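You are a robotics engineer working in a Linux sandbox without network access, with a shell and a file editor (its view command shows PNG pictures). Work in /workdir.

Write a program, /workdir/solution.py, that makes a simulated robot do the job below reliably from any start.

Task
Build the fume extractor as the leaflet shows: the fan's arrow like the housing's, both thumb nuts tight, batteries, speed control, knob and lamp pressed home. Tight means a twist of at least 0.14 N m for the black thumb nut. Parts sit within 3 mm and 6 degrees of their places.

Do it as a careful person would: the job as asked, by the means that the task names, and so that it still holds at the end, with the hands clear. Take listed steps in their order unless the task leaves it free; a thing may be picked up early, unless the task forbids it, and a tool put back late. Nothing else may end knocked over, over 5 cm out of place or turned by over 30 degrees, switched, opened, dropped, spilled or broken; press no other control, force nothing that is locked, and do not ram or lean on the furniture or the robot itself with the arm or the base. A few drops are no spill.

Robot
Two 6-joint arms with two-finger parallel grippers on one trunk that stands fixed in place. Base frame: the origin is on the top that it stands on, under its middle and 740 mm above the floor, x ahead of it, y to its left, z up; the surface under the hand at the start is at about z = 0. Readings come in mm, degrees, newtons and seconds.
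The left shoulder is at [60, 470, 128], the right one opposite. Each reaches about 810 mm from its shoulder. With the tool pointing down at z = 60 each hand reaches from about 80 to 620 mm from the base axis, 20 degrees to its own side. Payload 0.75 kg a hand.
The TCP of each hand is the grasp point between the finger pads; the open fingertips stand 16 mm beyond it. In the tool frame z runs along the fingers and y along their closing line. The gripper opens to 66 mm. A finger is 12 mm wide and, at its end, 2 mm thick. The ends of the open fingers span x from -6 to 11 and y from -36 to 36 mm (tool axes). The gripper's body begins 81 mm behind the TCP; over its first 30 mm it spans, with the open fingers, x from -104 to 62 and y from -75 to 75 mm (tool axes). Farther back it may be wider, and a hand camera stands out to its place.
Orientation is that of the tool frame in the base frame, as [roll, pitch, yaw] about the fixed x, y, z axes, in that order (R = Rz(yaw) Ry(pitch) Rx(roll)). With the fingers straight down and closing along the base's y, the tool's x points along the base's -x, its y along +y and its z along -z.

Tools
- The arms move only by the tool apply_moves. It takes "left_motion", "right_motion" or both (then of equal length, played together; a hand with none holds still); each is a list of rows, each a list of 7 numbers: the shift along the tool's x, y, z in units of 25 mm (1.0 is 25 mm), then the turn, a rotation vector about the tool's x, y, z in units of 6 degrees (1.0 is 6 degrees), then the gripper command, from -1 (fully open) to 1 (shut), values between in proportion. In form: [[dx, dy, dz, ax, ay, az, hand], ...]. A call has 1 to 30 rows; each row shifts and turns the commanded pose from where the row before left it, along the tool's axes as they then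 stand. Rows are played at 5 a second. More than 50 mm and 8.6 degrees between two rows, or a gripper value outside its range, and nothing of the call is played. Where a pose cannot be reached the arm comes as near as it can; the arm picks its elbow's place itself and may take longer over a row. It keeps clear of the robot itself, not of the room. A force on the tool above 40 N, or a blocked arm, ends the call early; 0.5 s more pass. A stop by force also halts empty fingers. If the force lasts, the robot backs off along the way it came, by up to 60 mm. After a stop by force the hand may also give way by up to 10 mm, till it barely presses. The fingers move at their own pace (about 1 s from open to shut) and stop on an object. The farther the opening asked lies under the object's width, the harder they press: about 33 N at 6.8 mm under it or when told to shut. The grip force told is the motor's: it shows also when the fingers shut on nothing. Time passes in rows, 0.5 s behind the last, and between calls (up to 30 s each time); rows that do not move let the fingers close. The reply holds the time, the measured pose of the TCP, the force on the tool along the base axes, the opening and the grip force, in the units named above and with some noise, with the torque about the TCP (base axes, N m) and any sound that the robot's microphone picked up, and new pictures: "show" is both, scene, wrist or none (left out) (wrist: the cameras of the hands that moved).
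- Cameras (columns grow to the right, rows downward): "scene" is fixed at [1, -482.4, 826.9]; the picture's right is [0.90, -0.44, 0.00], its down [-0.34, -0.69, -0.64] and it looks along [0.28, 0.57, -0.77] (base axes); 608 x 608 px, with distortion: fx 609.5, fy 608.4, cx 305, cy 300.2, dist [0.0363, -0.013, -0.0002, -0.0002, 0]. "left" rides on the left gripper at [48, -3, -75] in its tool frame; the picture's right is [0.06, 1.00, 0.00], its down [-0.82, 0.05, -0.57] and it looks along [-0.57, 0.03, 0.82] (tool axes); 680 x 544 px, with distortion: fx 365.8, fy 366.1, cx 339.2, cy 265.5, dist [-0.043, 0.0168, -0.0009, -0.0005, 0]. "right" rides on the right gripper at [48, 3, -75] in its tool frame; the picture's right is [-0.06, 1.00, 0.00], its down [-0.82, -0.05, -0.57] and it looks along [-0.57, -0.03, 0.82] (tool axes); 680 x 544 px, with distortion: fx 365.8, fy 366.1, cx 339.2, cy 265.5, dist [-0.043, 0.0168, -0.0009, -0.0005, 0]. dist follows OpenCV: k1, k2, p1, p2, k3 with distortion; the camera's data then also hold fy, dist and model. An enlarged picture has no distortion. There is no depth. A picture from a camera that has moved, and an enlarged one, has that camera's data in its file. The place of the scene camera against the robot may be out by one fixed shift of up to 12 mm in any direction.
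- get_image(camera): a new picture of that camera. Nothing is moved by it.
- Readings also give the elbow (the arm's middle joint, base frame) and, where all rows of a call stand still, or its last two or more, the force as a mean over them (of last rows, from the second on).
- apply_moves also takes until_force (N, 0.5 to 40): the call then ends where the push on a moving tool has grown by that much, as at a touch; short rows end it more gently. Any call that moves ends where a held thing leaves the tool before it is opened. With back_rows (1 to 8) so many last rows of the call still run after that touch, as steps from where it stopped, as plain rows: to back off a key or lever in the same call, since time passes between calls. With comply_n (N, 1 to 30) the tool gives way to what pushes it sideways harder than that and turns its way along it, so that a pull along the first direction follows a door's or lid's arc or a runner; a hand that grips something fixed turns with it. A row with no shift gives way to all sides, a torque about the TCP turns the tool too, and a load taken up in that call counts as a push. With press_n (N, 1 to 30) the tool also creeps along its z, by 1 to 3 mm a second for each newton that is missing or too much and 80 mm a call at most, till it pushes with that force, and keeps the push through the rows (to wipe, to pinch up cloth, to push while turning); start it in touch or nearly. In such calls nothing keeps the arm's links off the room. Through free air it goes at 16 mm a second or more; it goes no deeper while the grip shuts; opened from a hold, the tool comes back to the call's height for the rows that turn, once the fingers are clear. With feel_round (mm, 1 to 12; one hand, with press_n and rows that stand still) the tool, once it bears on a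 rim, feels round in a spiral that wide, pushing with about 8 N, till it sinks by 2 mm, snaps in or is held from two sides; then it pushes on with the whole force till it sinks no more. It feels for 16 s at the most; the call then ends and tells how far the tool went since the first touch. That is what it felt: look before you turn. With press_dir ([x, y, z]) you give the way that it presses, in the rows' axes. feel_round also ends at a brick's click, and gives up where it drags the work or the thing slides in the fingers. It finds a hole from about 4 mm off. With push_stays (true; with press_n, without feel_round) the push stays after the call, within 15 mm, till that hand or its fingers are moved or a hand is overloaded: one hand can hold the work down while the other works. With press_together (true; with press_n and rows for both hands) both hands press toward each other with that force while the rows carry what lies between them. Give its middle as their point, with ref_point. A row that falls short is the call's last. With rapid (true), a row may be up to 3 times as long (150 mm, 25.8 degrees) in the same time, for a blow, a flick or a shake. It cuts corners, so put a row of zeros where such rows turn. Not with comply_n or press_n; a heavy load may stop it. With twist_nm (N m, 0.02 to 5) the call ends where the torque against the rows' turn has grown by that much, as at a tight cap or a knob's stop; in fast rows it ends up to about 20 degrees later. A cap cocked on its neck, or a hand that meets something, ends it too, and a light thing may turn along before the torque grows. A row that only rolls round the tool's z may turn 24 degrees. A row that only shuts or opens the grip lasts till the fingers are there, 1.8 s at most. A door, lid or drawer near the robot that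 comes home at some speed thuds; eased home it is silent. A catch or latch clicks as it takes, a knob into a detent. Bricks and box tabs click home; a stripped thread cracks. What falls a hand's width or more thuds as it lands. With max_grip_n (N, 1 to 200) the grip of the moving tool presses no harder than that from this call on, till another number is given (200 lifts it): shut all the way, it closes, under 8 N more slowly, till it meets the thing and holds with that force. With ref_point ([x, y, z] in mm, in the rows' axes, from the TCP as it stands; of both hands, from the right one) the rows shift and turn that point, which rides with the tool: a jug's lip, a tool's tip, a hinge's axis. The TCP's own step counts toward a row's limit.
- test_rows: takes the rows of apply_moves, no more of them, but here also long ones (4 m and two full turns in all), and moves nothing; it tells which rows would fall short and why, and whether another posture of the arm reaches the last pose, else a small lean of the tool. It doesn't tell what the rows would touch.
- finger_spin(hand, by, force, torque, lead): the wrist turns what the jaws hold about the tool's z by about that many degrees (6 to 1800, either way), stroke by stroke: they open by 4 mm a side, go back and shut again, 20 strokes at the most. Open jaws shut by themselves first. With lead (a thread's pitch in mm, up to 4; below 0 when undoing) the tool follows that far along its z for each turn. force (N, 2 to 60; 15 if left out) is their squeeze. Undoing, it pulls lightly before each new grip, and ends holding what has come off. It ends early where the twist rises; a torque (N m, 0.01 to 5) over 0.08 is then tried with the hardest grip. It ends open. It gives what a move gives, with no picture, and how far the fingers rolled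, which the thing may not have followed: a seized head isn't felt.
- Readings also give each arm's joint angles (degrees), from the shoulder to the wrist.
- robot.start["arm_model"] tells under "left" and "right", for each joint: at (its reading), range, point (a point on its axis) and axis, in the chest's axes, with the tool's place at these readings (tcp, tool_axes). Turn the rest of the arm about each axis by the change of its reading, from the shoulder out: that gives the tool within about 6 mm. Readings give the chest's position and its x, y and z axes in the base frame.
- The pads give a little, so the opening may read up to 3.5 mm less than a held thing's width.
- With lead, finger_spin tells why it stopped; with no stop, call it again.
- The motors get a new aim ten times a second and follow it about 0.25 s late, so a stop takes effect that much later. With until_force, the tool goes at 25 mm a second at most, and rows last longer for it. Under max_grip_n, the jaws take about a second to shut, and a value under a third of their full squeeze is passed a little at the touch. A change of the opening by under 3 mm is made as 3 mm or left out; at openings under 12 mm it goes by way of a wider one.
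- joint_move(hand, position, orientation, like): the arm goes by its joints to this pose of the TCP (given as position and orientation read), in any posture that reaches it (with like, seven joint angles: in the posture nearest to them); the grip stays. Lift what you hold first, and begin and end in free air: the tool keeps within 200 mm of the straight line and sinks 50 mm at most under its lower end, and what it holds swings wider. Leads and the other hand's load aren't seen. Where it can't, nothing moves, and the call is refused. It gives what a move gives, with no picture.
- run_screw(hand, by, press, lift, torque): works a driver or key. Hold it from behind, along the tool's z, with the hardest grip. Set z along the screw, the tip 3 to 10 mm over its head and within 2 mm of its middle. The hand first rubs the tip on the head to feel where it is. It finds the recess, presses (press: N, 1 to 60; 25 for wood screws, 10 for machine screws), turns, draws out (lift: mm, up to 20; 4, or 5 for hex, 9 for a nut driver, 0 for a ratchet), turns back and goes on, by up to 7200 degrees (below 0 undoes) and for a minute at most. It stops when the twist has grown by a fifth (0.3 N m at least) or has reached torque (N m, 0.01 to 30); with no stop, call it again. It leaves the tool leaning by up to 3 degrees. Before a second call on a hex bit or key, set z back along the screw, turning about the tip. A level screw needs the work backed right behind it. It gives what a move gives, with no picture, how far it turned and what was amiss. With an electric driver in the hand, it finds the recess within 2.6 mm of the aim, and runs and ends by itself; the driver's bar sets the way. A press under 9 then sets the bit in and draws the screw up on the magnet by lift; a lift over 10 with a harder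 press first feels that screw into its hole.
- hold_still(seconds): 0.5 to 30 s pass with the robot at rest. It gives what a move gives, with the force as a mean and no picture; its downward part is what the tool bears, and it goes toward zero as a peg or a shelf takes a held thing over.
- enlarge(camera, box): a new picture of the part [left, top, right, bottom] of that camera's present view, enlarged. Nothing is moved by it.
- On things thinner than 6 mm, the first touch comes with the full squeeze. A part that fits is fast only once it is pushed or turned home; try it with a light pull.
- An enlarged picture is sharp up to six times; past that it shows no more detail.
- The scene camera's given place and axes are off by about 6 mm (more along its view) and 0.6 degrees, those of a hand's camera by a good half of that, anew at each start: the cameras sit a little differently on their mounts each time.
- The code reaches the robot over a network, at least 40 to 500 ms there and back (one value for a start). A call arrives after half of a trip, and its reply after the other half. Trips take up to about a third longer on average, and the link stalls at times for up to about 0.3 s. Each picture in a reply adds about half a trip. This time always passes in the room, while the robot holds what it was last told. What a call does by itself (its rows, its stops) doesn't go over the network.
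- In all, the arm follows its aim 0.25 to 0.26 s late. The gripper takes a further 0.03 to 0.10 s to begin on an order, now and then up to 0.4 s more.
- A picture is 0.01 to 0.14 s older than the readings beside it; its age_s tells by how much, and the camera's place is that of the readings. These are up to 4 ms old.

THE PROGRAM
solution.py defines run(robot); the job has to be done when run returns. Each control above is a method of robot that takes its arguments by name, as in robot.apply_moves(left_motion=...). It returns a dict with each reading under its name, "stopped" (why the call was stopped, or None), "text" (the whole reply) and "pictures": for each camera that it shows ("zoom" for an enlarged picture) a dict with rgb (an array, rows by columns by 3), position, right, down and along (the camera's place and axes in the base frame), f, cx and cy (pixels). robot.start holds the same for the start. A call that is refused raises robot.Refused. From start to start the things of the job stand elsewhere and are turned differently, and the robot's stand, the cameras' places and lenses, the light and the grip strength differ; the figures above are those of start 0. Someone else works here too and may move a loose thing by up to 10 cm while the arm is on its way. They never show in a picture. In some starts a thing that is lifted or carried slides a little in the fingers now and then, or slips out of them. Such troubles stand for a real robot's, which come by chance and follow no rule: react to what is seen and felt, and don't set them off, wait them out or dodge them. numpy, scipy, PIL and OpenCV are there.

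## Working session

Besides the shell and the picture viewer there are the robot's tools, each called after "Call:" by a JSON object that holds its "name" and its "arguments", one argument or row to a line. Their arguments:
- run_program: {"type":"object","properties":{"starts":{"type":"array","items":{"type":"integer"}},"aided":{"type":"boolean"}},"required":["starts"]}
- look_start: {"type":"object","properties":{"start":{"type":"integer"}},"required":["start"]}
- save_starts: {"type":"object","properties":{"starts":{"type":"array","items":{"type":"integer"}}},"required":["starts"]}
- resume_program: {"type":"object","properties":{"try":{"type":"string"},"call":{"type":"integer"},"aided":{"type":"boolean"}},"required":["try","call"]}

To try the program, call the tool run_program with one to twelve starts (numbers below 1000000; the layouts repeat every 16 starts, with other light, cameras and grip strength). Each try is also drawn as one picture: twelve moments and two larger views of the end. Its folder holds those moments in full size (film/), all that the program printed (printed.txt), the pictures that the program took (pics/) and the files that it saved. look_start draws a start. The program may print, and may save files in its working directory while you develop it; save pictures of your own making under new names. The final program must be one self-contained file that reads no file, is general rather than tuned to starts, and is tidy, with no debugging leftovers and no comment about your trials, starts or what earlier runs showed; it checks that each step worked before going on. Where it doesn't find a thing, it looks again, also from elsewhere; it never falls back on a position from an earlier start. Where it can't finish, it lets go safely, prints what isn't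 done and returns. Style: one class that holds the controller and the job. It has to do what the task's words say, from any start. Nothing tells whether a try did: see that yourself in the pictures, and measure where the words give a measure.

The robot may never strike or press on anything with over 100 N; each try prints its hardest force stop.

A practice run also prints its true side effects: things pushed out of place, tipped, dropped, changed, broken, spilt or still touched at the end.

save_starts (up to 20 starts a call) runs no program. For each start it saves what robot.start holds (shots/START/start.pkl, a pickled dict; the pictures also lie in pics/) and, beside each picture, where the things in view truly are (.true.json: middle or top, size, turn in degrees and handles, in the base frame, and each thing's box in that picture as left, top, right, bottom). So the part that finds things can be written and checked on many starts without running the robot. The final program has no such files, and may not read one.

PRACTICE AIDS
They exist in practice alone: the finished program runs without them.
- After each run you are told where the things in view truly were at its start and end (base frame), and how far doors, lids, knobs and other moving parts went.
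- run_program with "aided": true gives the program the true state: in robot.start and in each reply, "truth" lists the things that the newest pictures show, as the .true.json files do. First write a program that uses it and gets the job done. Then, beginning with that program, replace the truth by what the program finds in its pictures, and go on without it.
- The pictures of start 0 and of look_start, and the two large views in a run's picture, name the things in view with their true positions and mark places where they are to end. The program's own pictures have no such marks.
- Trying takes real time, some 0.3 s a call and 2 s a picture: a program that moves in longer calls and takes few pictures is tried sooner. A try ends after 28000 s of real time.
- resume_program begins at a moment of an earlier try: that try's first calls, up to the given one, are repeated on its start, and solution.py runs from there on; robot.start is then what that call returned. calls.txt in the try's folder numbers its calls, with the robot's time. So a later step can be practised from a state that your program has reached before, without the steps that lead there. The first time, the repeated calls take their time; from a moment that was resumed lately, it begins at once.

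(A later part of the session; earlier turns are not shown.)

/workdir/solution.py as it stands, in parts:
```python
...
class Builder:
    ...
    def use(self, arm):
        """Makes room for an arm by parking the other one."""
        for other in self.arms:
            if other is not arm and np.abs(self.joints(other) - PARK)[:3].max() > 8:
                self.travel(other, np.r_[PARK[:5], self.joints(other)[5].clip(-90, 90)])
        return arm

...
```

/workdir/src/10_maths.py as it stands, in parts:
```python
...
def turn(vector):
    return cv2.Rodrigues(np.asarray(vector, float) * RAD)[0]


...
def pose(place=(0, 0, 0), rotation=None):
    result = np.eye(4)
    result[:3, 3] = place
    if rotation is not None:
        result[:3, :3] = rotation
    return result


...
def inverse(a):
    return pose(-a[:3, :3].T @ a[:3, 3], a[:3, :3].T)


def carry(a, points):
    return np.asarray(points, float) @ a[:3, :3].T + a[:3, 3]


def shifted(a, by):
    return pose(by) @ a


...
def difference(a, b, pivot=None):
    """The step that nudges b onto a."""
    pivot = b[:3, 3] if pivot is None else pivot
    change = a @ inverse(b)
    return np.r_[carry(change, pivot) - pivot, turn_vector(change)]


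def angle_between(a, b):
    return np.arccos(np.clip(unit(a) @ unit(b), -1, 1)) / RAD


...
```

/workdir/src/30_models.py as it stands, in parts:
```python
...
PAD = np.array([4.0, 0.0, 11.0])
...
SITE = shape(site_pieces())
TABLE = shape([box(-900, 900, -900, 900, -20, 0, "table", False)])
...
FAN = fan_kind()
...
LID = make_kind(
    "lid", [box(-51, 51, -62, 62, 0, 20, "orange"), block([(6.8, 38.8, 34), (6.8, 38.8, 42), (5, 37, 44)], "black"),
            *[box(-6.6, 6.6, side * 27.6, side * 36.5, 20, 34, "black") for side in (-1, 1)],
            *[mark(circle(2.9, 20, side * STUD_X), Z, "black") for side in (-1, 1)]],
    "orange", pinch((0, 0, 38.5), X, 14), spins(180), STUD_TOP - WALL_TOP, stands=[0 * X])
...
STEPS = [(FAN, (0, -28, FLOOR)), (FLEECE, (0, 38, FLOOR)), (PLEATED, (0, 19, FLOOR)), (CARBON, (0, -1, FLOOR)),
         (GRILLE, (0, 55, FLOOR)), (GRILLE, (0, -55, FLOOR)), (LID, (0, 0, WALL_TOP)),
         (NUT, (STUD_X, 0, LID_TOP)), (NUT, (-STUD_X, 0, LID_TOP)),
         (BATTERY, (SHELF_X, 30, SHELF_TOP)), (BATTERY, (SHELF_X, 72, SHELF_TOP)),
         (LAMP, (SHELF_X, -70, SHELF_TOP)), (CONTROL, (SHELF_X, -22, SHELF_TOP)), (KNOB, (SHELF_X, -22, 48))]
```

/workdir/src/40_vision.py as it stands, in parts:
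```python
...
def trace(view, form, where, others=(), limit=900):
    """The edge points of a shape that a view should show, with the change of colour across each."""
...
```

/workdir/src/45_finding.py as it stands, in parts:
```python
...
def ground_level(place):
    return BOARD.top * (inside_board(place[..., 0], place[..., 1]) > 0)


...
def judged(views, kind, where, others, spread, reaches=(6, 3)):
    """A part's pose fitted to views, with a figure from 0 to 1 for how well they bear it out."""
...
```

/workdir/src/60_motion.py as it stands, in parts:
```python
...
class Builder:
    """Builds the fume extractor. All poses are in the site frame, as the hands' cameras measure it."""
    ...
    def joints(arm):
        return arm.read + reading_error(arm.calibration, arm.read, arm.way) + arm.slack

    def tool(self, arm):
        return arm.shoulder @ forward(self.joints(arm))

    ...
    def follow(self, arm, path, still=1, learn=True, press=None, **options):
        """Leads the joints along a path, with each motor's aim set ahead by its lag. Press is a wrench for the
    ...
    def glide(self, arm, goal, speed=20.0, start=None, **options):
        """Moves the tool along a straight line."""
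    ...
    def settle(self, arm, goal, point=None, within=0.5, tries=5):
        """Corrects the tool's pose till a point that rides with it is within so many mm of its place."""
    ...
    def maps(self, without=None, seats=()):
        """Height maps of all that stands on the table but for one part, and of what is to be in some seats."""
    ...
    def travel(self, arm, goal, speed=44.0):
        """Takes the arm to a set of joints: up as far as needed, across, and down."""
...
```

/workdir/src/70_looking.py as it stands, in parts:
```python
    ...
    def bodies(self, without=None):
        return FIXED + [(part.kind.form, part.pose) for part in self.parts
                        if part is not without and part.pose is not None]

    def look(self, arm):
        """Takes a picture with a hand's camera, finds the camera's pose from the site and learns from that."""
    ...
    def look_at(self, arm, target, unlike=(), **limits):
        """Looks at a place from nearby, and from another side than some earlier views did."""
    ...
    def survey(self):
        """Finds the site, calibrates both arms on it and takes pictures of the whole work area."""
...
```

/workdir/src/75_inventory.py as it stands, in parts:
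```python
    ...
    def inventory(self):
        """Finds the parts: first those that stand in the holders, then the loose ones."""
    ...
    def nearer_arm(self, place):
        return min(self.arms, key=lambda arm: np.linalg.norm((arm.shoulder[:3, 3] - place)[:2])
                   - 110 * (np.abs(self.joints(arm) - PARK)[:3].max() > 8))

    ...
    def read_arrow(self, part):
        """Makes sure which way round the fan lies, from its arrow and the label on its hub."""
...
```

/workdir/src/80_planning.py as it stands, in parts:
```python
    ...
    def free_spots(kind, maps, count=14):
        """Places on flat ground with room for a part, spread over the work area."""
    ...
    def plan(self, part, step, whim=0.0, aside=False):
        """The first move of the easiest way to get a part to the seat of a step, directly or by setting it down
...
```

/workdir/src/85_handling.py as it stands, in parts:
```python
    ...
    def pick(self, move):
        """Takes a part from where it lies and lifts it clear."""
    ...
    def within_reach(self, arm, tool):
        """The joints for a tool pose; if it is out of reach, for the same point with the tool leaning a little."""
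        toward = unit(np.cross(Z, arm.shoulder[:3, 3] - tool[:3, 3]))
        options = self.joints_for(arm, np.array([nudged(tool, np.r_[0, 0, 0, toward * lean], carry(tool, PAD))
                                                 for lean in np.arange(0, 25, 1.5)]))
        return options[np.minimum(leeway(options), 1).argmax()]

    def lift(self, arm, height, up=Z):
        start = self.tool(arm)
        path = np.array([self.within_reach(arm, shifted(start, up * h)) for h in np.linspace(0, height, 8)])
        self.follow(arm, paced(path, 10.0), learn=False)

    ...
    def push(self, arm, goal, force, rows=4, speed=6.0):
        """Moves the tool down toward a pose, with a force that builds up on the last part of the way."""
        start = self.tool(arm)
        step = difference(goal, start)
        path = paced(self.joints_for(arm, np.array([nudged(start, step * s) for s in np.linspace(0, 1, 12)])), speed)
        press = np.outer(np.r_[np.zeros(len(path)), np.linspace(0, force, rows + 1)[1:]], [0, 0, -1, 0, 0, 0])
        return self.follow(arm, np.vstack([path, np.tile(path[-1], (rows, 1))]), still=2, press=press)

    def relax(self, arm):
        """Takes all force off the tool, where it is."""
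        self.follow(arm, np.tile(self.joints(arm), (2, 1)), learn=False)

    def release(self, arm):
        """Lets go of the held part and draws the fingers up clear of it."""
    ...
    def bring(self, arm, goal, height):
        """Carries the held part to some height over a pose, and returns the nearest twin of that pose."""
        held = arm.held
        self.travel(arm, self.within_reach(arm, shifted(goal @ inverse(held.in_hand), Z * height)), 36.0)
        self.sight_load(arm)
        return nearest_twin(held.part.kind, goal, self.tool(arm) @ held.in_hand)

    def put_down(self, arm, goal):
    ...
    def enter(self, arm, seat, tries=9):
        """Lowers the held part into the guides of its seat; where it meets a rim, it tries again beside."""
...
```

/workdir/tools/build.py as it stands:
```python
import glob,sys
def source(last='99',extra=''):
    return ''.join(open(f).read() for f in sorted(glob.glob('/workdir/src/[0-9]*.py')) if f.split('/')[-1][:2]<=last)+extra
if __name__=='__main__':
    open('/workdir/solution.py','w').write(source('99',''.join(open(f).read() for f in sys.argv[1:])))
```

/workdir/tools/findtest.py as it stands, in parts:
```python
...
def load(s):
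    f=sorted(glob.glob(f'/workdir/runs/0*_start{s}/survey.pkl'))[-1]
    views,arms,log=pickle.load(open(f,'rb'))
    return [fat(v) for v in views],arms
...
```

```bash
cd /workdir; df -h /workdir | tail -1; ls runs/011_start2/pics | head -5; grep -n "" runs/011_start2/calls.txt | head -6; cat > dev/common.py <<'E'


import pickle, time, io, os, sys, traceback
np.set_printoptions(precision=2, suppress=True, linewidth=200)
KINDS = {k.name: k for k, _ in STEPS}
NOTES = None
def note(*a):
    print(f'[{ROBOT.n} {ROBOT.clock:.0f}s]', *a, file=NOTES, flush=True)
class Logged:
    def __init__(s, robot): s.r = robot; s.start = robot.start; s.Refused = robot.Refused; s.log = []; s.n = 0; s.clock = robot.start.get('clock', 0)
    def __getattr__(s, name):
        def call(**k):
            r = getattr(s.r, name)(**k); s.n += 1; s.clock = r.get('clock', s.clock); s.last = r
            s.log.append((name, k, {a: b for a, b in r.items() if a != 'pictures'}))
            if r.get('stopped'): note('   STOP', name, r['stopped'])
            extra = [l for l in r.get('text', '').split('\n') if not l.startswith(('clock', 'left_', 'right_', 'chest', 'left joints', 'right joints'))]
            if any(extra): note('   TEXT', ' / '.join(extra)[:400])
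            return r
        return call
def slim(v): return Record(**{**vars(v), 'smooth': None, 'slopes': None, 'masks': None, 'ground': None, 'novel': None})
class P(pickle.Pickler):
    def persistent_id(s, o):
        if isinstance(o, Record):
            for n, k in KINDS.items():
                if o is k: return ('k', n)
                if o is k.form: return ('f', n)
        if isinstance(o, np.ndarray) and o.ndim == 3 and o.size > 500000:
            return ('i', cv2.imencode('.png', o)[1].tobytes()) if o.dtype == np.uint8 else ('n', 0)
        if isinstance(o, np.ndarray) and o.ndim == 2 and o.size > 200000: return ('n', 0)
class U(pickle.Unpickler):
    def persistent_load(s, p):
        return None if p[0] == 'n' else cv2.imdecode(np.frombuffer(p[1], np.uint8), 1) if p[0] == 'i' else KINDS[p[1]] if p[0] == 'k' else KINDS[p[1]].form
    def find_class(s, m, n): return globals()[n] if 'run_path' in m else super().find_class(m, n)
def thaw(path):
    n, state = U(open(path, 'rb')).load()
    for v in state['views'] + [v for p in state['parts'] for v in p.views]: v.smooth = cv2.GaussianBlur(v.rgb.astype(np.float32), (0, 0), .7)
    return n, state
def checkpoint(b, tag='', full=False):
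    state = {k: v for k, v in vars(b).items() if k != 'robot' and not callable(v)}
    state['cached_maps'] = (None, None)
    if not full: state['views'] = b.views[-1:]
    P(open(f'ck{ROBOT.n}.pkl', 'wb')).dump((ROBOT.n, state)); note('CHECKPOINT', tag)
def begin(robot, resume=None):
    global ROBOT, NOTES
    ROBOT = Logged(robot); NOTES = open('notes.txt', 'w')
    if resume:
        b = Builder.__new__(Builder); ROBOT.n, state = thaw(resume); vars(b).update(state); b.robot = ROBOT
    else: b = Builder(ROBOT)
    os.makedirs('looks', exist_ok=True)
    def wrap(name, after):
        f = getattr(b, name)
        def g(*a, **k):
            before = {arm.side: (b.tool(arm), arm.held and arm.held.in_hand) for arm in b.arms}
            r = f(*a, **k); after(before, r, *a); return r
        setattr(b, name, g)
    def keep(view, bodies):
        im = view.rgb.copy()
        for form, where, c in bodies:
            for u, v in trace(view, form, where, [(f, w) for f, w, _ in bodies if f is not form], 2500).pixels.round().astype(int): im[v, u] = c
        cv2.imwrite(f'looks/{ROBOT.n}.jpg', im[..., ::-1], [1, 92])
    def everything(): return [(f, w, (255, 0, 255) if f is SITE else (0, 255, 255)) for f, w in b.bodies() if f is not TABLE]
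    def looked(before, view, arm):
        b.last_view = view; note('look', arm.side[0], f'{view.score:.2f}', difference(view.tool, before[arm.side][0]))
    def loaded(before, r, arm):
        h = arm.held; note('  load', f'{r:.2f}', 'change', difference(h.in_hand, before[arm.side][1], PAD), 'vs nominal', difference(h.in_hand, inverse(h.grasp), PAD), 'w', arm.width)
        keep(b.last_view, everything() + [(h.part.kind.form, b.last_view.tool @ h.in_hand, (0, 255, 0))])
    def sighted(before, r, arm, part, *a):
        note('  part', part.kind.name, carry(part.pose, part.kind.middle), 'axis', part.pose[:3, 2]); keep(b.last_view, everything())
    wrap('look', looked); wrap('sight_load', loaded); wrap('sight_part', sighted)
    wrap('settle', lambda before, r, arm, goal, point=None: note('  settle from', difference(before[arm.side][0], goal, point), 'to', difference(b.tool(arm), goal, point)))
    wrap('push', lambda before, r, arm, goal, force, *a: note('  push', force, 'miss', difference(b.tool(arm), goal, carry(goal, arm.held.in_hand[:3, 3] if arm.held else PAD)), 'F', arm.force))
    wrap('set_opening', lambda before, r, arm, o, *a: note('  opening', round(o, 1), arm.width, 'moved', difference(b.tool(arm), before[arm.side][0])))
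    b.keep = lambda v: keep(v, everything())
    return b
def end(): pickle.dump(ROBOT.log, open('log.pkl', 'wb'))
def tell(m): note('PLAN', m.part.kind.name, m.arm.side, 'w', m.width, 'tilt', round(angle_between(m.pick[:3, 2], -Z)), '->', round(angle_between((m.goal @ m.grasp)[:3, 2], -Z)), 'seat' if m.seating else m.goal[:3, 3], 'cost', round(m.cost))
E
cat > dev/expA.py <<'E'
def verify(b, arm, part, seat):
    v = b.look(arm); r = judged([v], part.kind, part.pose, b.bodies(part), [2, 2, 2, 2, 2, 2]); part.pose = r.pose; b.keep(v)
    note('VERIFY', part.kind.name, f'q{r.quality:.2f} s{r.score:.2f}', difference(r.pose, seat))
def presses(b):
    arm = b.use(b.arms[1]); arm.opening = 0
    spot = [s for s in b.free_spots(LID, b.maps(), 30) if s[1] < 0][0]; note('spot', spot)
    for tilt in ((0, 0, 0), (0, 35, 0), (35, 0, 0)):
        t = pose((*spot, ground_level(spot)), turn(tilt) @ turn(180 * Y)) @ pose((-4, 0, -16))
        b.travel(arm, b.within_reach(arm, shifted(t, 20 * Z))); b.glide(arm, shifted(t, 4 * Z), 5.0); b.push(arm, shifted(t, -2 * Z), 3)
        q = b.joints(arm); note('PRESS', tilt)
        for w in ((0, 0, -8), (0, 0, -16), (4, 0, -16), (-4, 0, -16), (0, 4, -16), (0, -4, -16), (0, 0, -24), (0, 0, -8)):
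            b.follow(arm, np.tile(q, (2, 1)), still=3, press=np.tile(np.r_[w, 0, 0, 0], (2, 1)))
            note(w, 'F', arm.force, 'moved', difference(b.tool(arm), t, carry(t, PAD)))
        b.relax(arm); b.lift(arm, 30)
def poke(b, fan):
    c = carry(fan.pose, FAN.middle); arm = b.use(b.nearer_arm(c))
    v = b.look_at(arm, c, distance=(130, 160), slant=20); b.keep(v)
    arm.opening = 0
    for r, a in ((27, 0), (27, 25), (31, 45), (33, 80)):
        p = c + turn(Z * a) @ X * r + 12.5 * Z
        t = pose(p, turn(Z * (a + 90)) @ turn(180 * Y)) @ pose((-4.5, 0, -16))
        b.travel(arm, b.within_reach(arm, shifted(t, 15 * Z))); b.glide(arm, shifted(t, 4 * Z), 5.0); b.settle(arm, shifted(t, 4 * Z), tries=2)
        note('POKE', r, a); b.push(arm, shifted(t, -10 * Z), 3); b.keep(b.look(arm)); b.relax(arm); b.lift(arm, 30)
def run(robot):
    b = begin(robot)
    try:
        b.survey(); b.inventory(); b.read_arrow(b.parts[0])
        for p in b.parts: note(p.kind.name, None if p.pose is None else (carry(p.pose, p.kind.middle), p.pose[:3, 2]))
        checkpoint(b, 'inventory', True)
        for step, (kind, seat) in enumerate(STEPS[:7]):
            ms = [m for m in (b.plan(p, step) for p in b.parts if p.kind is kind and not p.fitted) if m]
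            if not ms: poke(b, b.parts[0]); presses(b); return
            m = min(ms, key=lambda m: m.cost); part = m.part
            while True:
                tell(m); b.pick(m)
                if m.seating: break
                b.put_down(m.arm, m.goal); m = b.plan(part, step)
            arm = m.arm; goal = b.bring(arm, m.goal, kind.entry + 16)
            b.enter(arm, goal)
            b.push(arm, shifted(goal, -Z) @ inverse(arm.held.in_hand), 5.0, rows=2, speed=10.0)
            b.relax(arm); b.release(arm); part.fitted = True
            verify(b, arm, part, goal); checkpoint(b, kind.name)
    except Trouble as e: note('TROUBLE', e); print('TROUBLE', e)
    finally: end()
E
python3 tools/build.py dev/common.py dev/expA.py; python3 -c "import solution"
```

```text
/dev/vda        252G  2.0G   80G   3% /
000_left.json
000_left.png
000_right.json
000_right.png
000_scene.json
1:1 1.0 s joint_move
2:2 3.6 s apply_moves
3:3 4.4 s joint_move
4:4 5.9 s apply_moves
5:5 6.7 s apply_moves
6:6 11.0 s apply_moves
```

Call:
{"name": "run_program", "arguments": {
  "starts": [0,2,3,7]
}}

```text
start 0: the program ran to its end; ended at 401 s after 209 calls; force stops 0; side effects: none; picture: runs/012_start0/film.png
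truly, at the start (base frame, mm): intake grille middle [278.0, 377.0, 59.0], turned -90.0 degrees; fleece filter middle [278.0, 332.0, 59.0], turned -90.0 degrees; pleated filter middle [278.0, 284.0, 59.0], turned -90.0 degrees; carbon filter middle [278.0, 232.0, 59.0], turned -90.0 degrees; extractor fan middle [278.0, 174.0, 52.0], turned -90.0 degrees; intake grille middle [393.0, 377.0, 59.0], turned -90.0 degrees; extractor lid middle [419.0, 277.0, 30.0], turned 78.0 degrees; black thumb nut middle [292.0, -301.0, 14.0], turned 22.0 degrees; slide-in battery middle [387.0, 151.0, 18.0], turned 177.0 degrees; black thumb nut middle [190.0, -22.0, 8.0], turned 100.0 degrees; slide-in battery middle [227.0, -242.0, 18.0], turned 76.0 degrees; speed control middle [152.0, -149.0, 13.0], turned -21.0 degrees; speed knob middle [350.0, -95.0, 16.0], turned 16.0 degrees; pilot lamp middle [220.0, -297.0, 16.0], turned -55.0 degrees; extractor housing middle [306.0, 22.0, 67.0], turned -90.0 degrees; extractor work board middle [338.0, 32.0, 13.0], turned -90.0 degrees
truly, at the end (base frame, mm): intake grille middle [297.0, 321.0, 28.0], turned -18.0 degrees; fleece filter middle [334.0, 60.0, 61.0], turned -90.0 degrees; pleated filter middle [334.0, 42.0, 61.0], turned -90.0 degrees; carbon filter middle [333.0, 21.0, 61.0], turned -90.0 degrees; extractor fan middle [333.0, -6.0, 54.0], turned -90.0 degrees; intake grille middle [333.0, 77.0, 61.0], turned -90.0 degrees; extractor lid middle [419.0, 277.0, 30.0], turned 78.0 degrees; black thumb nut middle [292.0, -301.0, 14.0], turned 22.0 degrees; slide-in battery middle [387.0, 151.0, 18.0], turned 178.0 degrees; black thumb nut middle [190.0, -22.0, 8.0], turned 100.0 degrees; slide-in battery middle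 [227.0, -242.0, 18.0], turned 75.0 degrees; speed control middle [152.0, -149.0, 13.0], turned -21.0 degrees; speed knob middle [350.0, -95.0, 16.0], turned 16.0 degrees; pilot lamp middle [220.0, -297.0, 16.0], turned -55.0 degrees; blue work t-shirt middle [351.0, -477.0, 44.0], its own corners (two of the hem, then the upper outer ends) [[343.0, -383.0, 3.0], [370.0, -488.0, 2.0], [222.0, -396.0, 12.0], [410.0, -408.0, 1.0]], the middle of its top edge [319.0, -587.0, 5.0], 12% lying open; extractor work board middle [338.0, 32.0, 13.0], turned -90.0 degrees
TROUBLE the arm was stopped on its way

start 2: the program crashed; ended at 380 s after 185 calls; force stops 1, the hardest at 50 N; side effects: none; picture: runs/012_start2/film.png
truly, at the start (base frame, mm): intake grille middle [278.0, 377.0, 59.0], turned -90.0 degrees; fleece filter middle [278.0, 332.0, 59.0], turned -90.0 degrees; pleated filter middle [278.0, 284.0, 59.0], turned -90.0 degrees; carbon filter middle [278.0, 232.0, 59.0], turned -90.0 degrees; extractor fan middle [165.0, 135.0, 40.0], turned 156.0 degrees; intake grille middle [393.0, 377.0, 59.0], turned -90.0 degrees; extractor lid middle [403.0, 257.0, 30.0], turned -90.0 degrees; black thumb nut middle [421.0, -295.0, 14.0], turned -18.0 degrees; slide-in battery middle [439.0, 62.0, 18.0], turned 129.0 degrees; black thumb nut middle [269.0, -186.0, 14.0], turned -105.0 degrees; slide-in battery middle [367.0, -247.0, 18.0], turned -154.0 degrees; speed control middle [431.0, -231.0, 21.0], turned -88.0 degrees; speed knob middle [490.0, -116.0, 10.0], turned 99.0 degrees; pilot lamp middle [208.0, -118.0, 16.0], turned -163.0 degrees; extractor housing middle [306.0, 22.0, 67.0], turned -90.0 degrees; extractor work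 board middle [338.0, 32.0, 13.0], turned -90.0 degrees
truly, at the end (base frame, mm): intake grille middle [278.0, 377.0, 59.0], turned -90.0 degrees; fleece filter middle [333.0, 60.0, 61.0], turned -90.0 degrees; pleated filter middle [332.0, 41.0, 61.0], turned -90.0 degrees; carbon filter middle [332.0, 21.0, 61.0], turned 90.0 degrees; extractor fan middle [329.0, -6.0, 111.0], turned -90.0 degrees; intake grille middle [333.0, 78.0, 61.0], turned -90.0 degrees; extractor lid middle [403.0, 257.0, 30.0], turned -90.0 degrees; black thumb nut middle [421.0, -295.0, 14.0], turned -18.0 degrees; slide-in battery middle [439.0, 62.0, 18.0], turned 129.0 degrees; black thumb nut middle [269.0, -186.0, 14.0], turned -105.0 degrees; slide-in battery middle [367.0, -247.0, 18.0], turned -153.0 degrees; speed control middle [431.0, -231.0, 21.0], turned -88.0 degrees; speed knob middle [490.0, -116.0, 10.0], turned 99.0 degrees; pilot lamp middle [208.0, -118.0, 16.0], turned -163.0 degrees; extractor housing middle [306.0, 22.0, 67.0], turned -90.0 degrees; extractor work board middle [338.0, 32.0, 13.0], turned -90.0 degrees
Traceback (most recent call last):
  File "solution.py", line 1757, in run
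    if not ms: poke(b, b.parts[0]); presses(b); return
               ~~~~^^^^^^^^^^^^^^^
  File "solution.py", line 1748, in poke
    note('POKE', r, a); b.push(arm, shifted(t, -10 * Z), 3); b.keep(b.look(arm)); b.relax(arm); b.lift(arm, 30)
                                                                                                ~~~~~~^^^^^^^^^
  File "solution.py", line 1574, in lift
    self.follow(arm, paced(path, 10.0), learn=False)
    ~~~~~~~~~~~^^^^^^^^^^^^^^^^^^^^^^^^^^^^^^^^^^^^^
  File "solution.py", line 1167, in follow
    reply = self.send(arm, np.array(aims + aims[-1:] * still), **options)
  File "solution.py", line 1141, in send
    reply = self.take(self.robot.apply_moves(**{arm.side + "_motion": rows[start:start + 30]}, **options))
                      ~~~~~~~~~~~~~~~~~~~~~~^^^^^^^^^^^^^^^^^^^^^^^^^^^^^^^^^^^^^^^^^^^^^^^^^^^^^^^^^^^^^
  File "solution.py", line 1662, in call
    r = getattr(s.r, name)(**k); s.n += 1; s.clock = r.get('clock', s.clock); s.last = r
Refused: row 1 steps farther than a row can; nothing moved

start 3: the program ran to its end; ended at 145 s after 59 calls; force stops 0; side effects: none; picture: runs/012_start3/film.png
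truly, at the start (base frame, mm): intake grille middle [278.0, 377.0, 59.0], turned -90.0 degrees; fleece filter middle [278.0, 332.0, 59.0], turned -90.0 degrees; pleated filter middle [278.0, 284.0, 59.0], turned -90.0 degrees; carbon filter middle [278.0, 232.0, 59.0], turned -90.0 degrees; extractor fan middle [147.0, 65.0, 40.0], turned -52.0 degrees; intake grille middle [393.0, 377.0, 59.0], turned -90.0 degrees; extractor lid middle [403.0, 257.0, 30.0], turned -90.0 degrees; black thumb nut middle [246.0, -164.0, 14.0], turned 91.0 degrees; slide-in battery middle [470.0, -9.0, 18.0], turned -11.0 degrees; black thumb nut middle [379.0, -238.0, 14.0], turned 142.0 degrees; slide-in battery middle [342.0, -333.0, 18.0], turned 165.0 degrees; speed control middle [138.0, -134.0, 13.0], turned -61.0 degrees; speed knob middle [457.0, -139.0, 16.0], turned -133.0 degrees; pilot lamp middle [225.0, -218.0, 16.0], turned -165.0 degrees; extractor housing middle [306.0, 22.0, 67.0], turned -90.0 degrees; extractor work board middle [338.0, 32.0, 13.0], turned -90.0 degrees
truly, at the end (base frame, mm): intake grille middle [278.0, 377.0, 59.0], turned -90.0 degrees; fleece filter middle [278.0, 332.0, 59.0], turned -90.0 degrees; pleated filter middle [278.0, 284.0, 59.0], turned -90.0 degrees; carbon filter middle [278.0, 232.0, 59.0], turned -90.0 degrees; extractor fan middle [333.0, -6.0, 54.0], turned -90.0 degrees; intake grille middle [393.0, 377.0, 59.0], turned -90.0 degrees; extractor lid middle [403.0, 257.0, 30.0], turned -90.0 degrees; slide-in battery middle [470.0, -9.0, 18.0], turned -11.0 degrees; black thumb nut middle [379.0, -238.0, 14.0], turned 142.0 degrees; slide-in battery middle [342.0, -333.0, 18.0], turned 165.0 degrees; speed control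 middle [138.0, -134.0, 13.0], turned -61.0 degrees; speed knob middle [457.0, -139.0, 16.0], turned -133.0 degrees; extractor housing middle [306.0, 22.0, 67.0], turned -90.0 degrees; extractor work board middle [338.0, 32.0, 13.0], turned -90.0 degrees; leaflet middle [617.0, -8.0, 133.0], turned -88.0 degrees
TROUBLE there is no free way for the arm

start 7: the program ran to its end; ended at 208 s after 60 calls; force stops 0; side effects: none; picture: runs/012_start7/film.png
truly, at the start (base frame, mm): intake grille middle [278.0, 377.0, 59.0], turned -90.0 degrees; fleece filter middle [278.0, 332.0, 59.0], turned -90.0 degrees; pleated filter middle [278.0, 284.0, 59.0], turned -90.0 degrees; carbon filter middle [278.0, 232.0, 59.0], turned -90.0 degrees; extractor fan middle [147.0, 198.0, 13.0], turned 97.0 degrees; intake grille middle [393.0, 377.0, 59.0], turned -90.0 degrees; extractor lid middle [403.0, 257.0, 30.0], turned -90.0 degrees; black thumb nut middle [226.0, -285.0, 14.0], turned -66.0 degrees; slide-in battery middle [419.0, -21.0, 18.0], turned -110.0 degrees; black thumb nut middle [126.0, -161.0, 6.0], turned 33.0 degrees; slide-in battery middle [335.0, -313.0, 18.0], turned 105.0 degrees; speed control middle [282.0, -169.0, 21.0], turned 89.0 degrees; speed knob middle [407.0, -101.0, 16.0], turned 118.0 degrees; pilot lamp middle [213.0, -230.0, 16.0], turned -132.0 degrees; blue work t-shirt middle [351.0, -477.0, 44.0], its own corners (two of the hem, then the upper outer ends) [[342.0, -383.0, 3.0], [370.0, -488.0, 2.0], [221.0, -396.0, 12.0], [410.0, -408.0, 1.0]], the middle of its top edge [318.0, -587.0, 5.0], 12% lying open; extractor housing middle [306.0, 22.0, 67.0], turned -90.0 degrees
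truly, at the end (base frame, mm): intake grille middle [278.0, 377.0, 59.0], turned -90.0 degrees; fleece filter middle [278.0, 332.0, 59.0], turned -90.0 degrees; pleated filter middle [278.0, 284.0, 59.0], turned -90.0 degrees; carbon filter middle [278.0, 232.0, 59.0], turned -90.0 degrees; extractor fan middle [147.0, 198.0, 13.0], turned 97.0 degrees; intake grille middle [393.0, 377.0, 59.0], turned -90.0 degrees; extractor lid middle [403.0, 257.0, 30.0], turned -90.0 degrees; black thumb nut middle [226.0, -285.0, 14.0], turned -66.0 degrees; slide-in battery middle [419.0, -21.0, 18.0], turned -110.0 degrees; black thumb nut middle [126.0, -161.0, 6.0], turned 33.0 degrees; slide-in battery middle [335.0, -313.0, 18.0], turned 105.0 degrees; speed control middle [282.0, -169.0, 21.0], turned 89.0 degrees; speed knob middle [407.0, -101.0, 16.0], turned 118.0 degrees; pilot lamp middle [213.0, -230.0, 16.0], turned -132.0 degrees; blue work t-shirt middle [351.0, -477.0, 44.0], its own corners (two of the hem, then the upper outer ends) [[342.0, -383.0, 3.0], [370.0, -488.0, 2.0], [221.0, -396.0, 12.0], [410.0, -408.0, 1.0]], the middle of its top edge [318.0, -587.0, 5.0], 12% lying open; extractor housing middle [306.0, 22.0, 67.0], turned -90.0 degrees
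TROUBLE there is no free way for the arm
```

```bash
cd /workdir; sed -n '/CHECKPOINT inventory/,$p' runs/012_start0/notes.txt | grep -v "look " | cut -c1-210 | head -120
```

```text
[53 160s] CHECKPOINT inventory
[53 160s] PLAN fan left w 25 tilt 8 -> 8 seat cost 9
[56 170s]   part fan [-55.75 152.13  50.78] axis [ 0.02 -0.    1.  ]
[58 174s]   part fan [-55.72 152.29  51.08] axis [ 0.01 -0.    1.  ]
[58 174s]   settle from [ 0.2   0.38 -2.1   0.18  0.14 -0.12] to [ 0.2   0.38 -2.1   0.18  0.14 -0.12]
[62 178s]   settle from [-0.15  0.95 -1.49  0.21  0.3   0.37] to [-0.34  0.24  0.45 -0.07  0.   -0.06]
[63 179s]   opening 0 24.1 moved [ 0. -0.  0.  0.  0.  0.]
[67 187s]   load 0.62 change [ 0.18 -0.36 -0.88 -0.4   0.61 -0.23] vs nominal [-0.1  -0.35 -0.4  -0.4   0.6  -0.23] w 24.1
[69 190s]   load 0.62 change [ 0.18 -0.05 -0.45 -0.03  0.46 -0.17] vs nominal [ 0.07 -0.4  -0.84 -0.42  1.07 -0.4 ] w 24.1
[75 196s]   settle from [ 0.31 -0.32  0.09  0.11  0.43  0.33] to [ 0.79  0.06  1.67 -0.09 -0.14  0.1 ]
[76 198s]   push 2.0 miss [-0.04 -0.52  6.17 -0.88 -0.33  0.2 ] F [  6.9 -11.5   5.9]
[78 200s]   load 0.70 change [-0.34  0.16  1.05  0.14 -1.09  0.3 ] vs nominal [-0.26 -0.24  0.2  -0.28 -0.03 -0.1 ] w 24.1
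[84 206s]   settle from [ 2.69 -1.89  0.22 -0.5  -1.31 -0.12] to [ 0.65  0.43 -1.7  -0.13  0.09  0.17]
[85 208s]   push 2.0 miss [-2.01  0.51  0.1  -0.07  0.    0.04] F [-2.8  7.6 -6.2]
[86 212s]   push 5.0 miss [ 0.09  0.12  0.21 -0.18 -0.08  0.26] F [-3.3  6.2  8.8]
[88 214s]   opening 41 41.2 moved [-0.2  0.3 -0.   0.  -0.   0. ]
[90 217s] VERIFY fan q0.46 s0.49 [-0.59  0.49 -0.29  0.55  0.43  0.11]
[90 217s] CHECKPOINT fan
[90 217s] PLAN fleece filter left w 22 tilt 1 -> 0 seat cost 9
[92 222s]   part fleece filter [-54.92 310.1   59.24] axis [-0. -0.  1.]
[94 226s]   part fleece filter [-55.13 310.13  59.03] axis [ 0. -0.  1.]
[96 228s]   settle from [-2.46  0.34 -1.04  0.01  0.03  0.21] to [-0.27 -0.13  1.72 -0.19 -0.26 -0.  ]
[100 232s]   settle from [-1.43  1.89 -2.11  0.05  0.07  0.03] to [ 0.95 -0.4   1.13 -0.02 -0.49  0.21]
[101 234s]   opening 0 20.9 moved [ 0.53 -0.31  1.42 -0.4  -0.21  0.2 ]
[104 240s]   load 0.58 change [ 0.9   0.07  3.79  0.31  0.95 -0.22] vs nominal [ 1.32  0.06  4.91  0.31  0.97 -0.22] w 20.9
[106 242s]   load 0.88 change [ 0.23  0.05  2.28 -0.18 -0.4   0.03] vs nominal [ 1.51  0.13  7.2   0.13  0.57 -0.19] w 20.9
[112 248s]   settle from [ 0.53  0.81 -3.48 -0.05 -0.2   0.02] to [-0.35 -0.46 -3.53  0.15  0.28 -0.  ]
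[113 250s]   push 2.0 miss [-0.78  0.52 -1.62  0.26  0.19 -0.03] F [  9.7 -13.1   3.8]
[114 254s]   push 5.0 miss [ 0.73  0.07  0.63 -0.16  0.06 -0.09] F [ 0.7 -3.2 13.9]
[116 256s]   opening 38 37.7 moved [ 0.21 -0.69  0.11 -0.2  -0.1   0.01]
[118 259s] VERIFY fleece filter q0.73 s0.83 [ 0.43 -0.46 -0.88  0.13 -0.03 -0.19]
[118 259s] CHECKPOINT fleece filter
[118 259s] PLAN pleated filter left w 22 tilt 0 -> 0 seat cost 9
[120 263s]   part pleated filter [-54.98 262.06  57.57] axis [-0.   -0.01  1.  ]
[122 266s]   part pleated filter [-54.95 262.    57.51] axis [-0.   -0.01  1.  ]
[124 269s]   settle from [-0.96  0.35 -1.4  -0.09  0.55  0.  ] to [ 0.88  0.12  0.65 -0.07 -0.23 -0.12]
[125 270s]   settle from [-0.34 -0.55 -0.28  0.16  0.04  0.09] to [-0.34 -0.55 -0.28  0.16  0.04  0.09]
[126 272s]   opening 0 20.9 moved [-0.11  0.2  -1.4   0.2   0.2   0.01]
[130 279s]   load 0.77 change [ 0.19 -0.03 -1.68 -0.25 -0.23  0.06] vs nominal [ 0.75 -0.04 -1.95 -0.25 -0.39  0.06] w 20.9
[132 282s]   load 0.74 change [ 0.07 -0.03 -0.08 -0.08 -0.03 -0.04] vs nominal [ 0.81 -0.07 -2.03 -0.32 -0.42  0.02] w 20.9
[137 287s]   settle from [-0.26 -0.88 -0.66 -0.08 -0.08  0.04] to [ 0.24 -0.    0.58  0.01 -0.08 -0.09]
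[138 290s]   push 2.0 miss [ 0.79  0.16  0.67 -0.11  0.23  0.1 ] F [ 2.6 -5.3  0.3]
[139 293s]   push 5.0 miss [ 0.44  0.04 -0.12  0.07 -0.07 -0.03] F [-4.4  8.1  6.3]
[141 296s]   opening 38 37.7 moved [-0.   0.   0.2 -0.   0.  -0. ]
[143 298s] VERIFY pleated filter q0.78 s0.82 [ 0.17  0.29 -1.66  0.05  0.24 -0.01]
[143 298s] CHECKPOINT pleated filter
[143 298s] PLAN carbon filter left w 22 tilt 7 -> 8 seat cost 8
[145 303s]   part carbon filter [-55.   209.88  57.38] axis [-0. -0.  1.]
[147 306s]   part carbon filter [-54.98 209.83  57.28] axis [-0.   -0.01  1.  ]
[147 306s]   settle from [ 0.97  0.61 -0.08  0.01 -0.07 -0.09] to [ 0.97  0.61 -0.08  0.01 -0.07 -0.09]
[151 311s]   settle from [ 0.02  1.1   0.85 -0.16 -0.1   0.13] to [-0.86 -0.71 -0.07 -0.35 -0.09  0.05]
[152 313s]   opening 0 20.9 moved [-0.51  0.49  0.    0.09  0.1  -0.12]
[156 320s]   load 0.74 change [-0.42  0.04 -0.27 -0.65 -0.24  0.03] vs nominal [ 0.27  0.04 -0.43 -0.65  0.11  0.03] w 20.9
[158 323s]   load 0.73 change [ 0.01  0.03 -0.01  0.11 -0.04  0.03] vs nominal [ 0.28  0.07 -0.44 -0.54  0.07  0.06] w 20.9
[164 329s]   settle from [-0.3   0.52 -2.28 -0.13  0.47  0.13] to [ 1.13  1.32 -1.    0.17  0.17  0.04]
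[165 331s]   push 2.0 miss [ 0.11  0.35  2.56  0.08 -0.22 -0.22] F [ 4.  -5.   1.1]
[166 335s]   push 5.0 miss [ 0.73 -0.58 -0.32  0.17  0.07  0.08] F [-3.8  3.4  7.4]
[168 337s]   opening 38 37.7 moved [ 0.2  -0.49  1.2  -0.1  -0.1   0.01]
[170 340s] VERIFY carbon filter q0.74 s0.84 [ 0.35 -1.12  0.25 -0.67 -0.42  0.14]
[170 340s] CHECKPOINT carbon filter
[170 340s] PLAN grille left w 22 tilt 0 -> 0 seat cost 8
[173 346s]   part grille [ 60.21 355.12  58.61] axis [0. 0. 1.]
[175 349s]   part grille [ 60.18 355.03  58.65] axis [-0. -0.  1.]
[175 349s]   settle from [0.5  0.44 1.2  0.02 0.06 0.44] to [0.5  0.44 1.2  0.02 0.06 0.44]
[179 354s]   settle from [1.06 0.48 0.77 0.06 0.03 0.07] to [ 0.59 -0.2  -0.01  0.15 -0.05 -0.23]
[180 356s]   opening 0 20.9 moved [ 0.83 -1.08 -0.17 -0.29 -0.2   0.1 ]
[184 362s]   load 0.78 change [ 1.13 -0.25 -0.88  0.75  0.12 -0.43] vs nominal [ 1.33 -0.25 -0.89  0.75 -0.03 -0.44] w 20.9
[186 366s]   load 0.74 change [-0.06  0.1  -0.03  0.01  0.04  0.03] vs nominal [ 1.27 -0.15 -0.92  0.76  0.01 -0.41] w 20.9
[192 371s]   settle from [ 0.1   1.11  0.62 -0.23  0.05 -0.08] to [ 0.42  0.29 -0.37  0.09 -0.06  0.  ]
[193 374s]   push 2.0 miss [-0.4   0.32 -2.35  0.18  0.05 -0.11] F [  8.6 -13.6   2.7]
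[194 377s]   push 5.0 miss [-0.15 -0.47  0.75 -0.29  0.01  0.39] F [ 2.1 -5.2 15. ]
[196 379s]   opening 38 37.7 moved [ 0. -0.  0.  0.  0.  0.]
[198 382s] VERIFY grille q0.29 s0.49 [ 1.47 -0.37 -1.41 -0.25 -1.17  0.31]
[198 382s] CHECKPOINT grille
[198 382s] PLAN grille left w 22 tilt 15 -> 15 seat cost 11
[200 387s]   part grille [-54.92 354.97  58.61] axis [0. 0. 1.]
[202 390s]   part grille [-54.82 354.93  58.5 ] axis [0. 0. 1.]
[202 390s]   settle from [-0.26 -0.72 -1.62 -0.21 -0.04  0.04] to [-0.26 -0.72 -1.62 -0.21 -0.04  0.04]
[206 395s]   settle from [ 1.19  1.04 -1.33 -0.06 -0.16 -0.01] to [ 0.9   0.38 -0.12  0.42  0.07 -0.27]
[207 397s]   opening 0 20.9 moved [ 0.12 -0.1   0.12 -0.1   0.1   0.08]
[209 400s]    STOP apply_moves stopped in row 4 (left hand): the held thing left the tool; the commanded pose is now the measured one
[209 400s]    TEXT stopped in row 4 (left hand): the held thing left the tool; the commanded pose is now the measured one
[209 400s] TROUBLE the arm was stopped on its way
```

View /workdir/runs/012_start0/film.png

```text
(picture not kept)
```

```bash
cd /workdir; ls; ls runs | tail -8
```

```text
dev
pics
runs
shots
solution.py
src
start0
tools
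011_start5
011_start6
011_start8
011_start9
012_start0
012_start2
012_start3
012_start7
```

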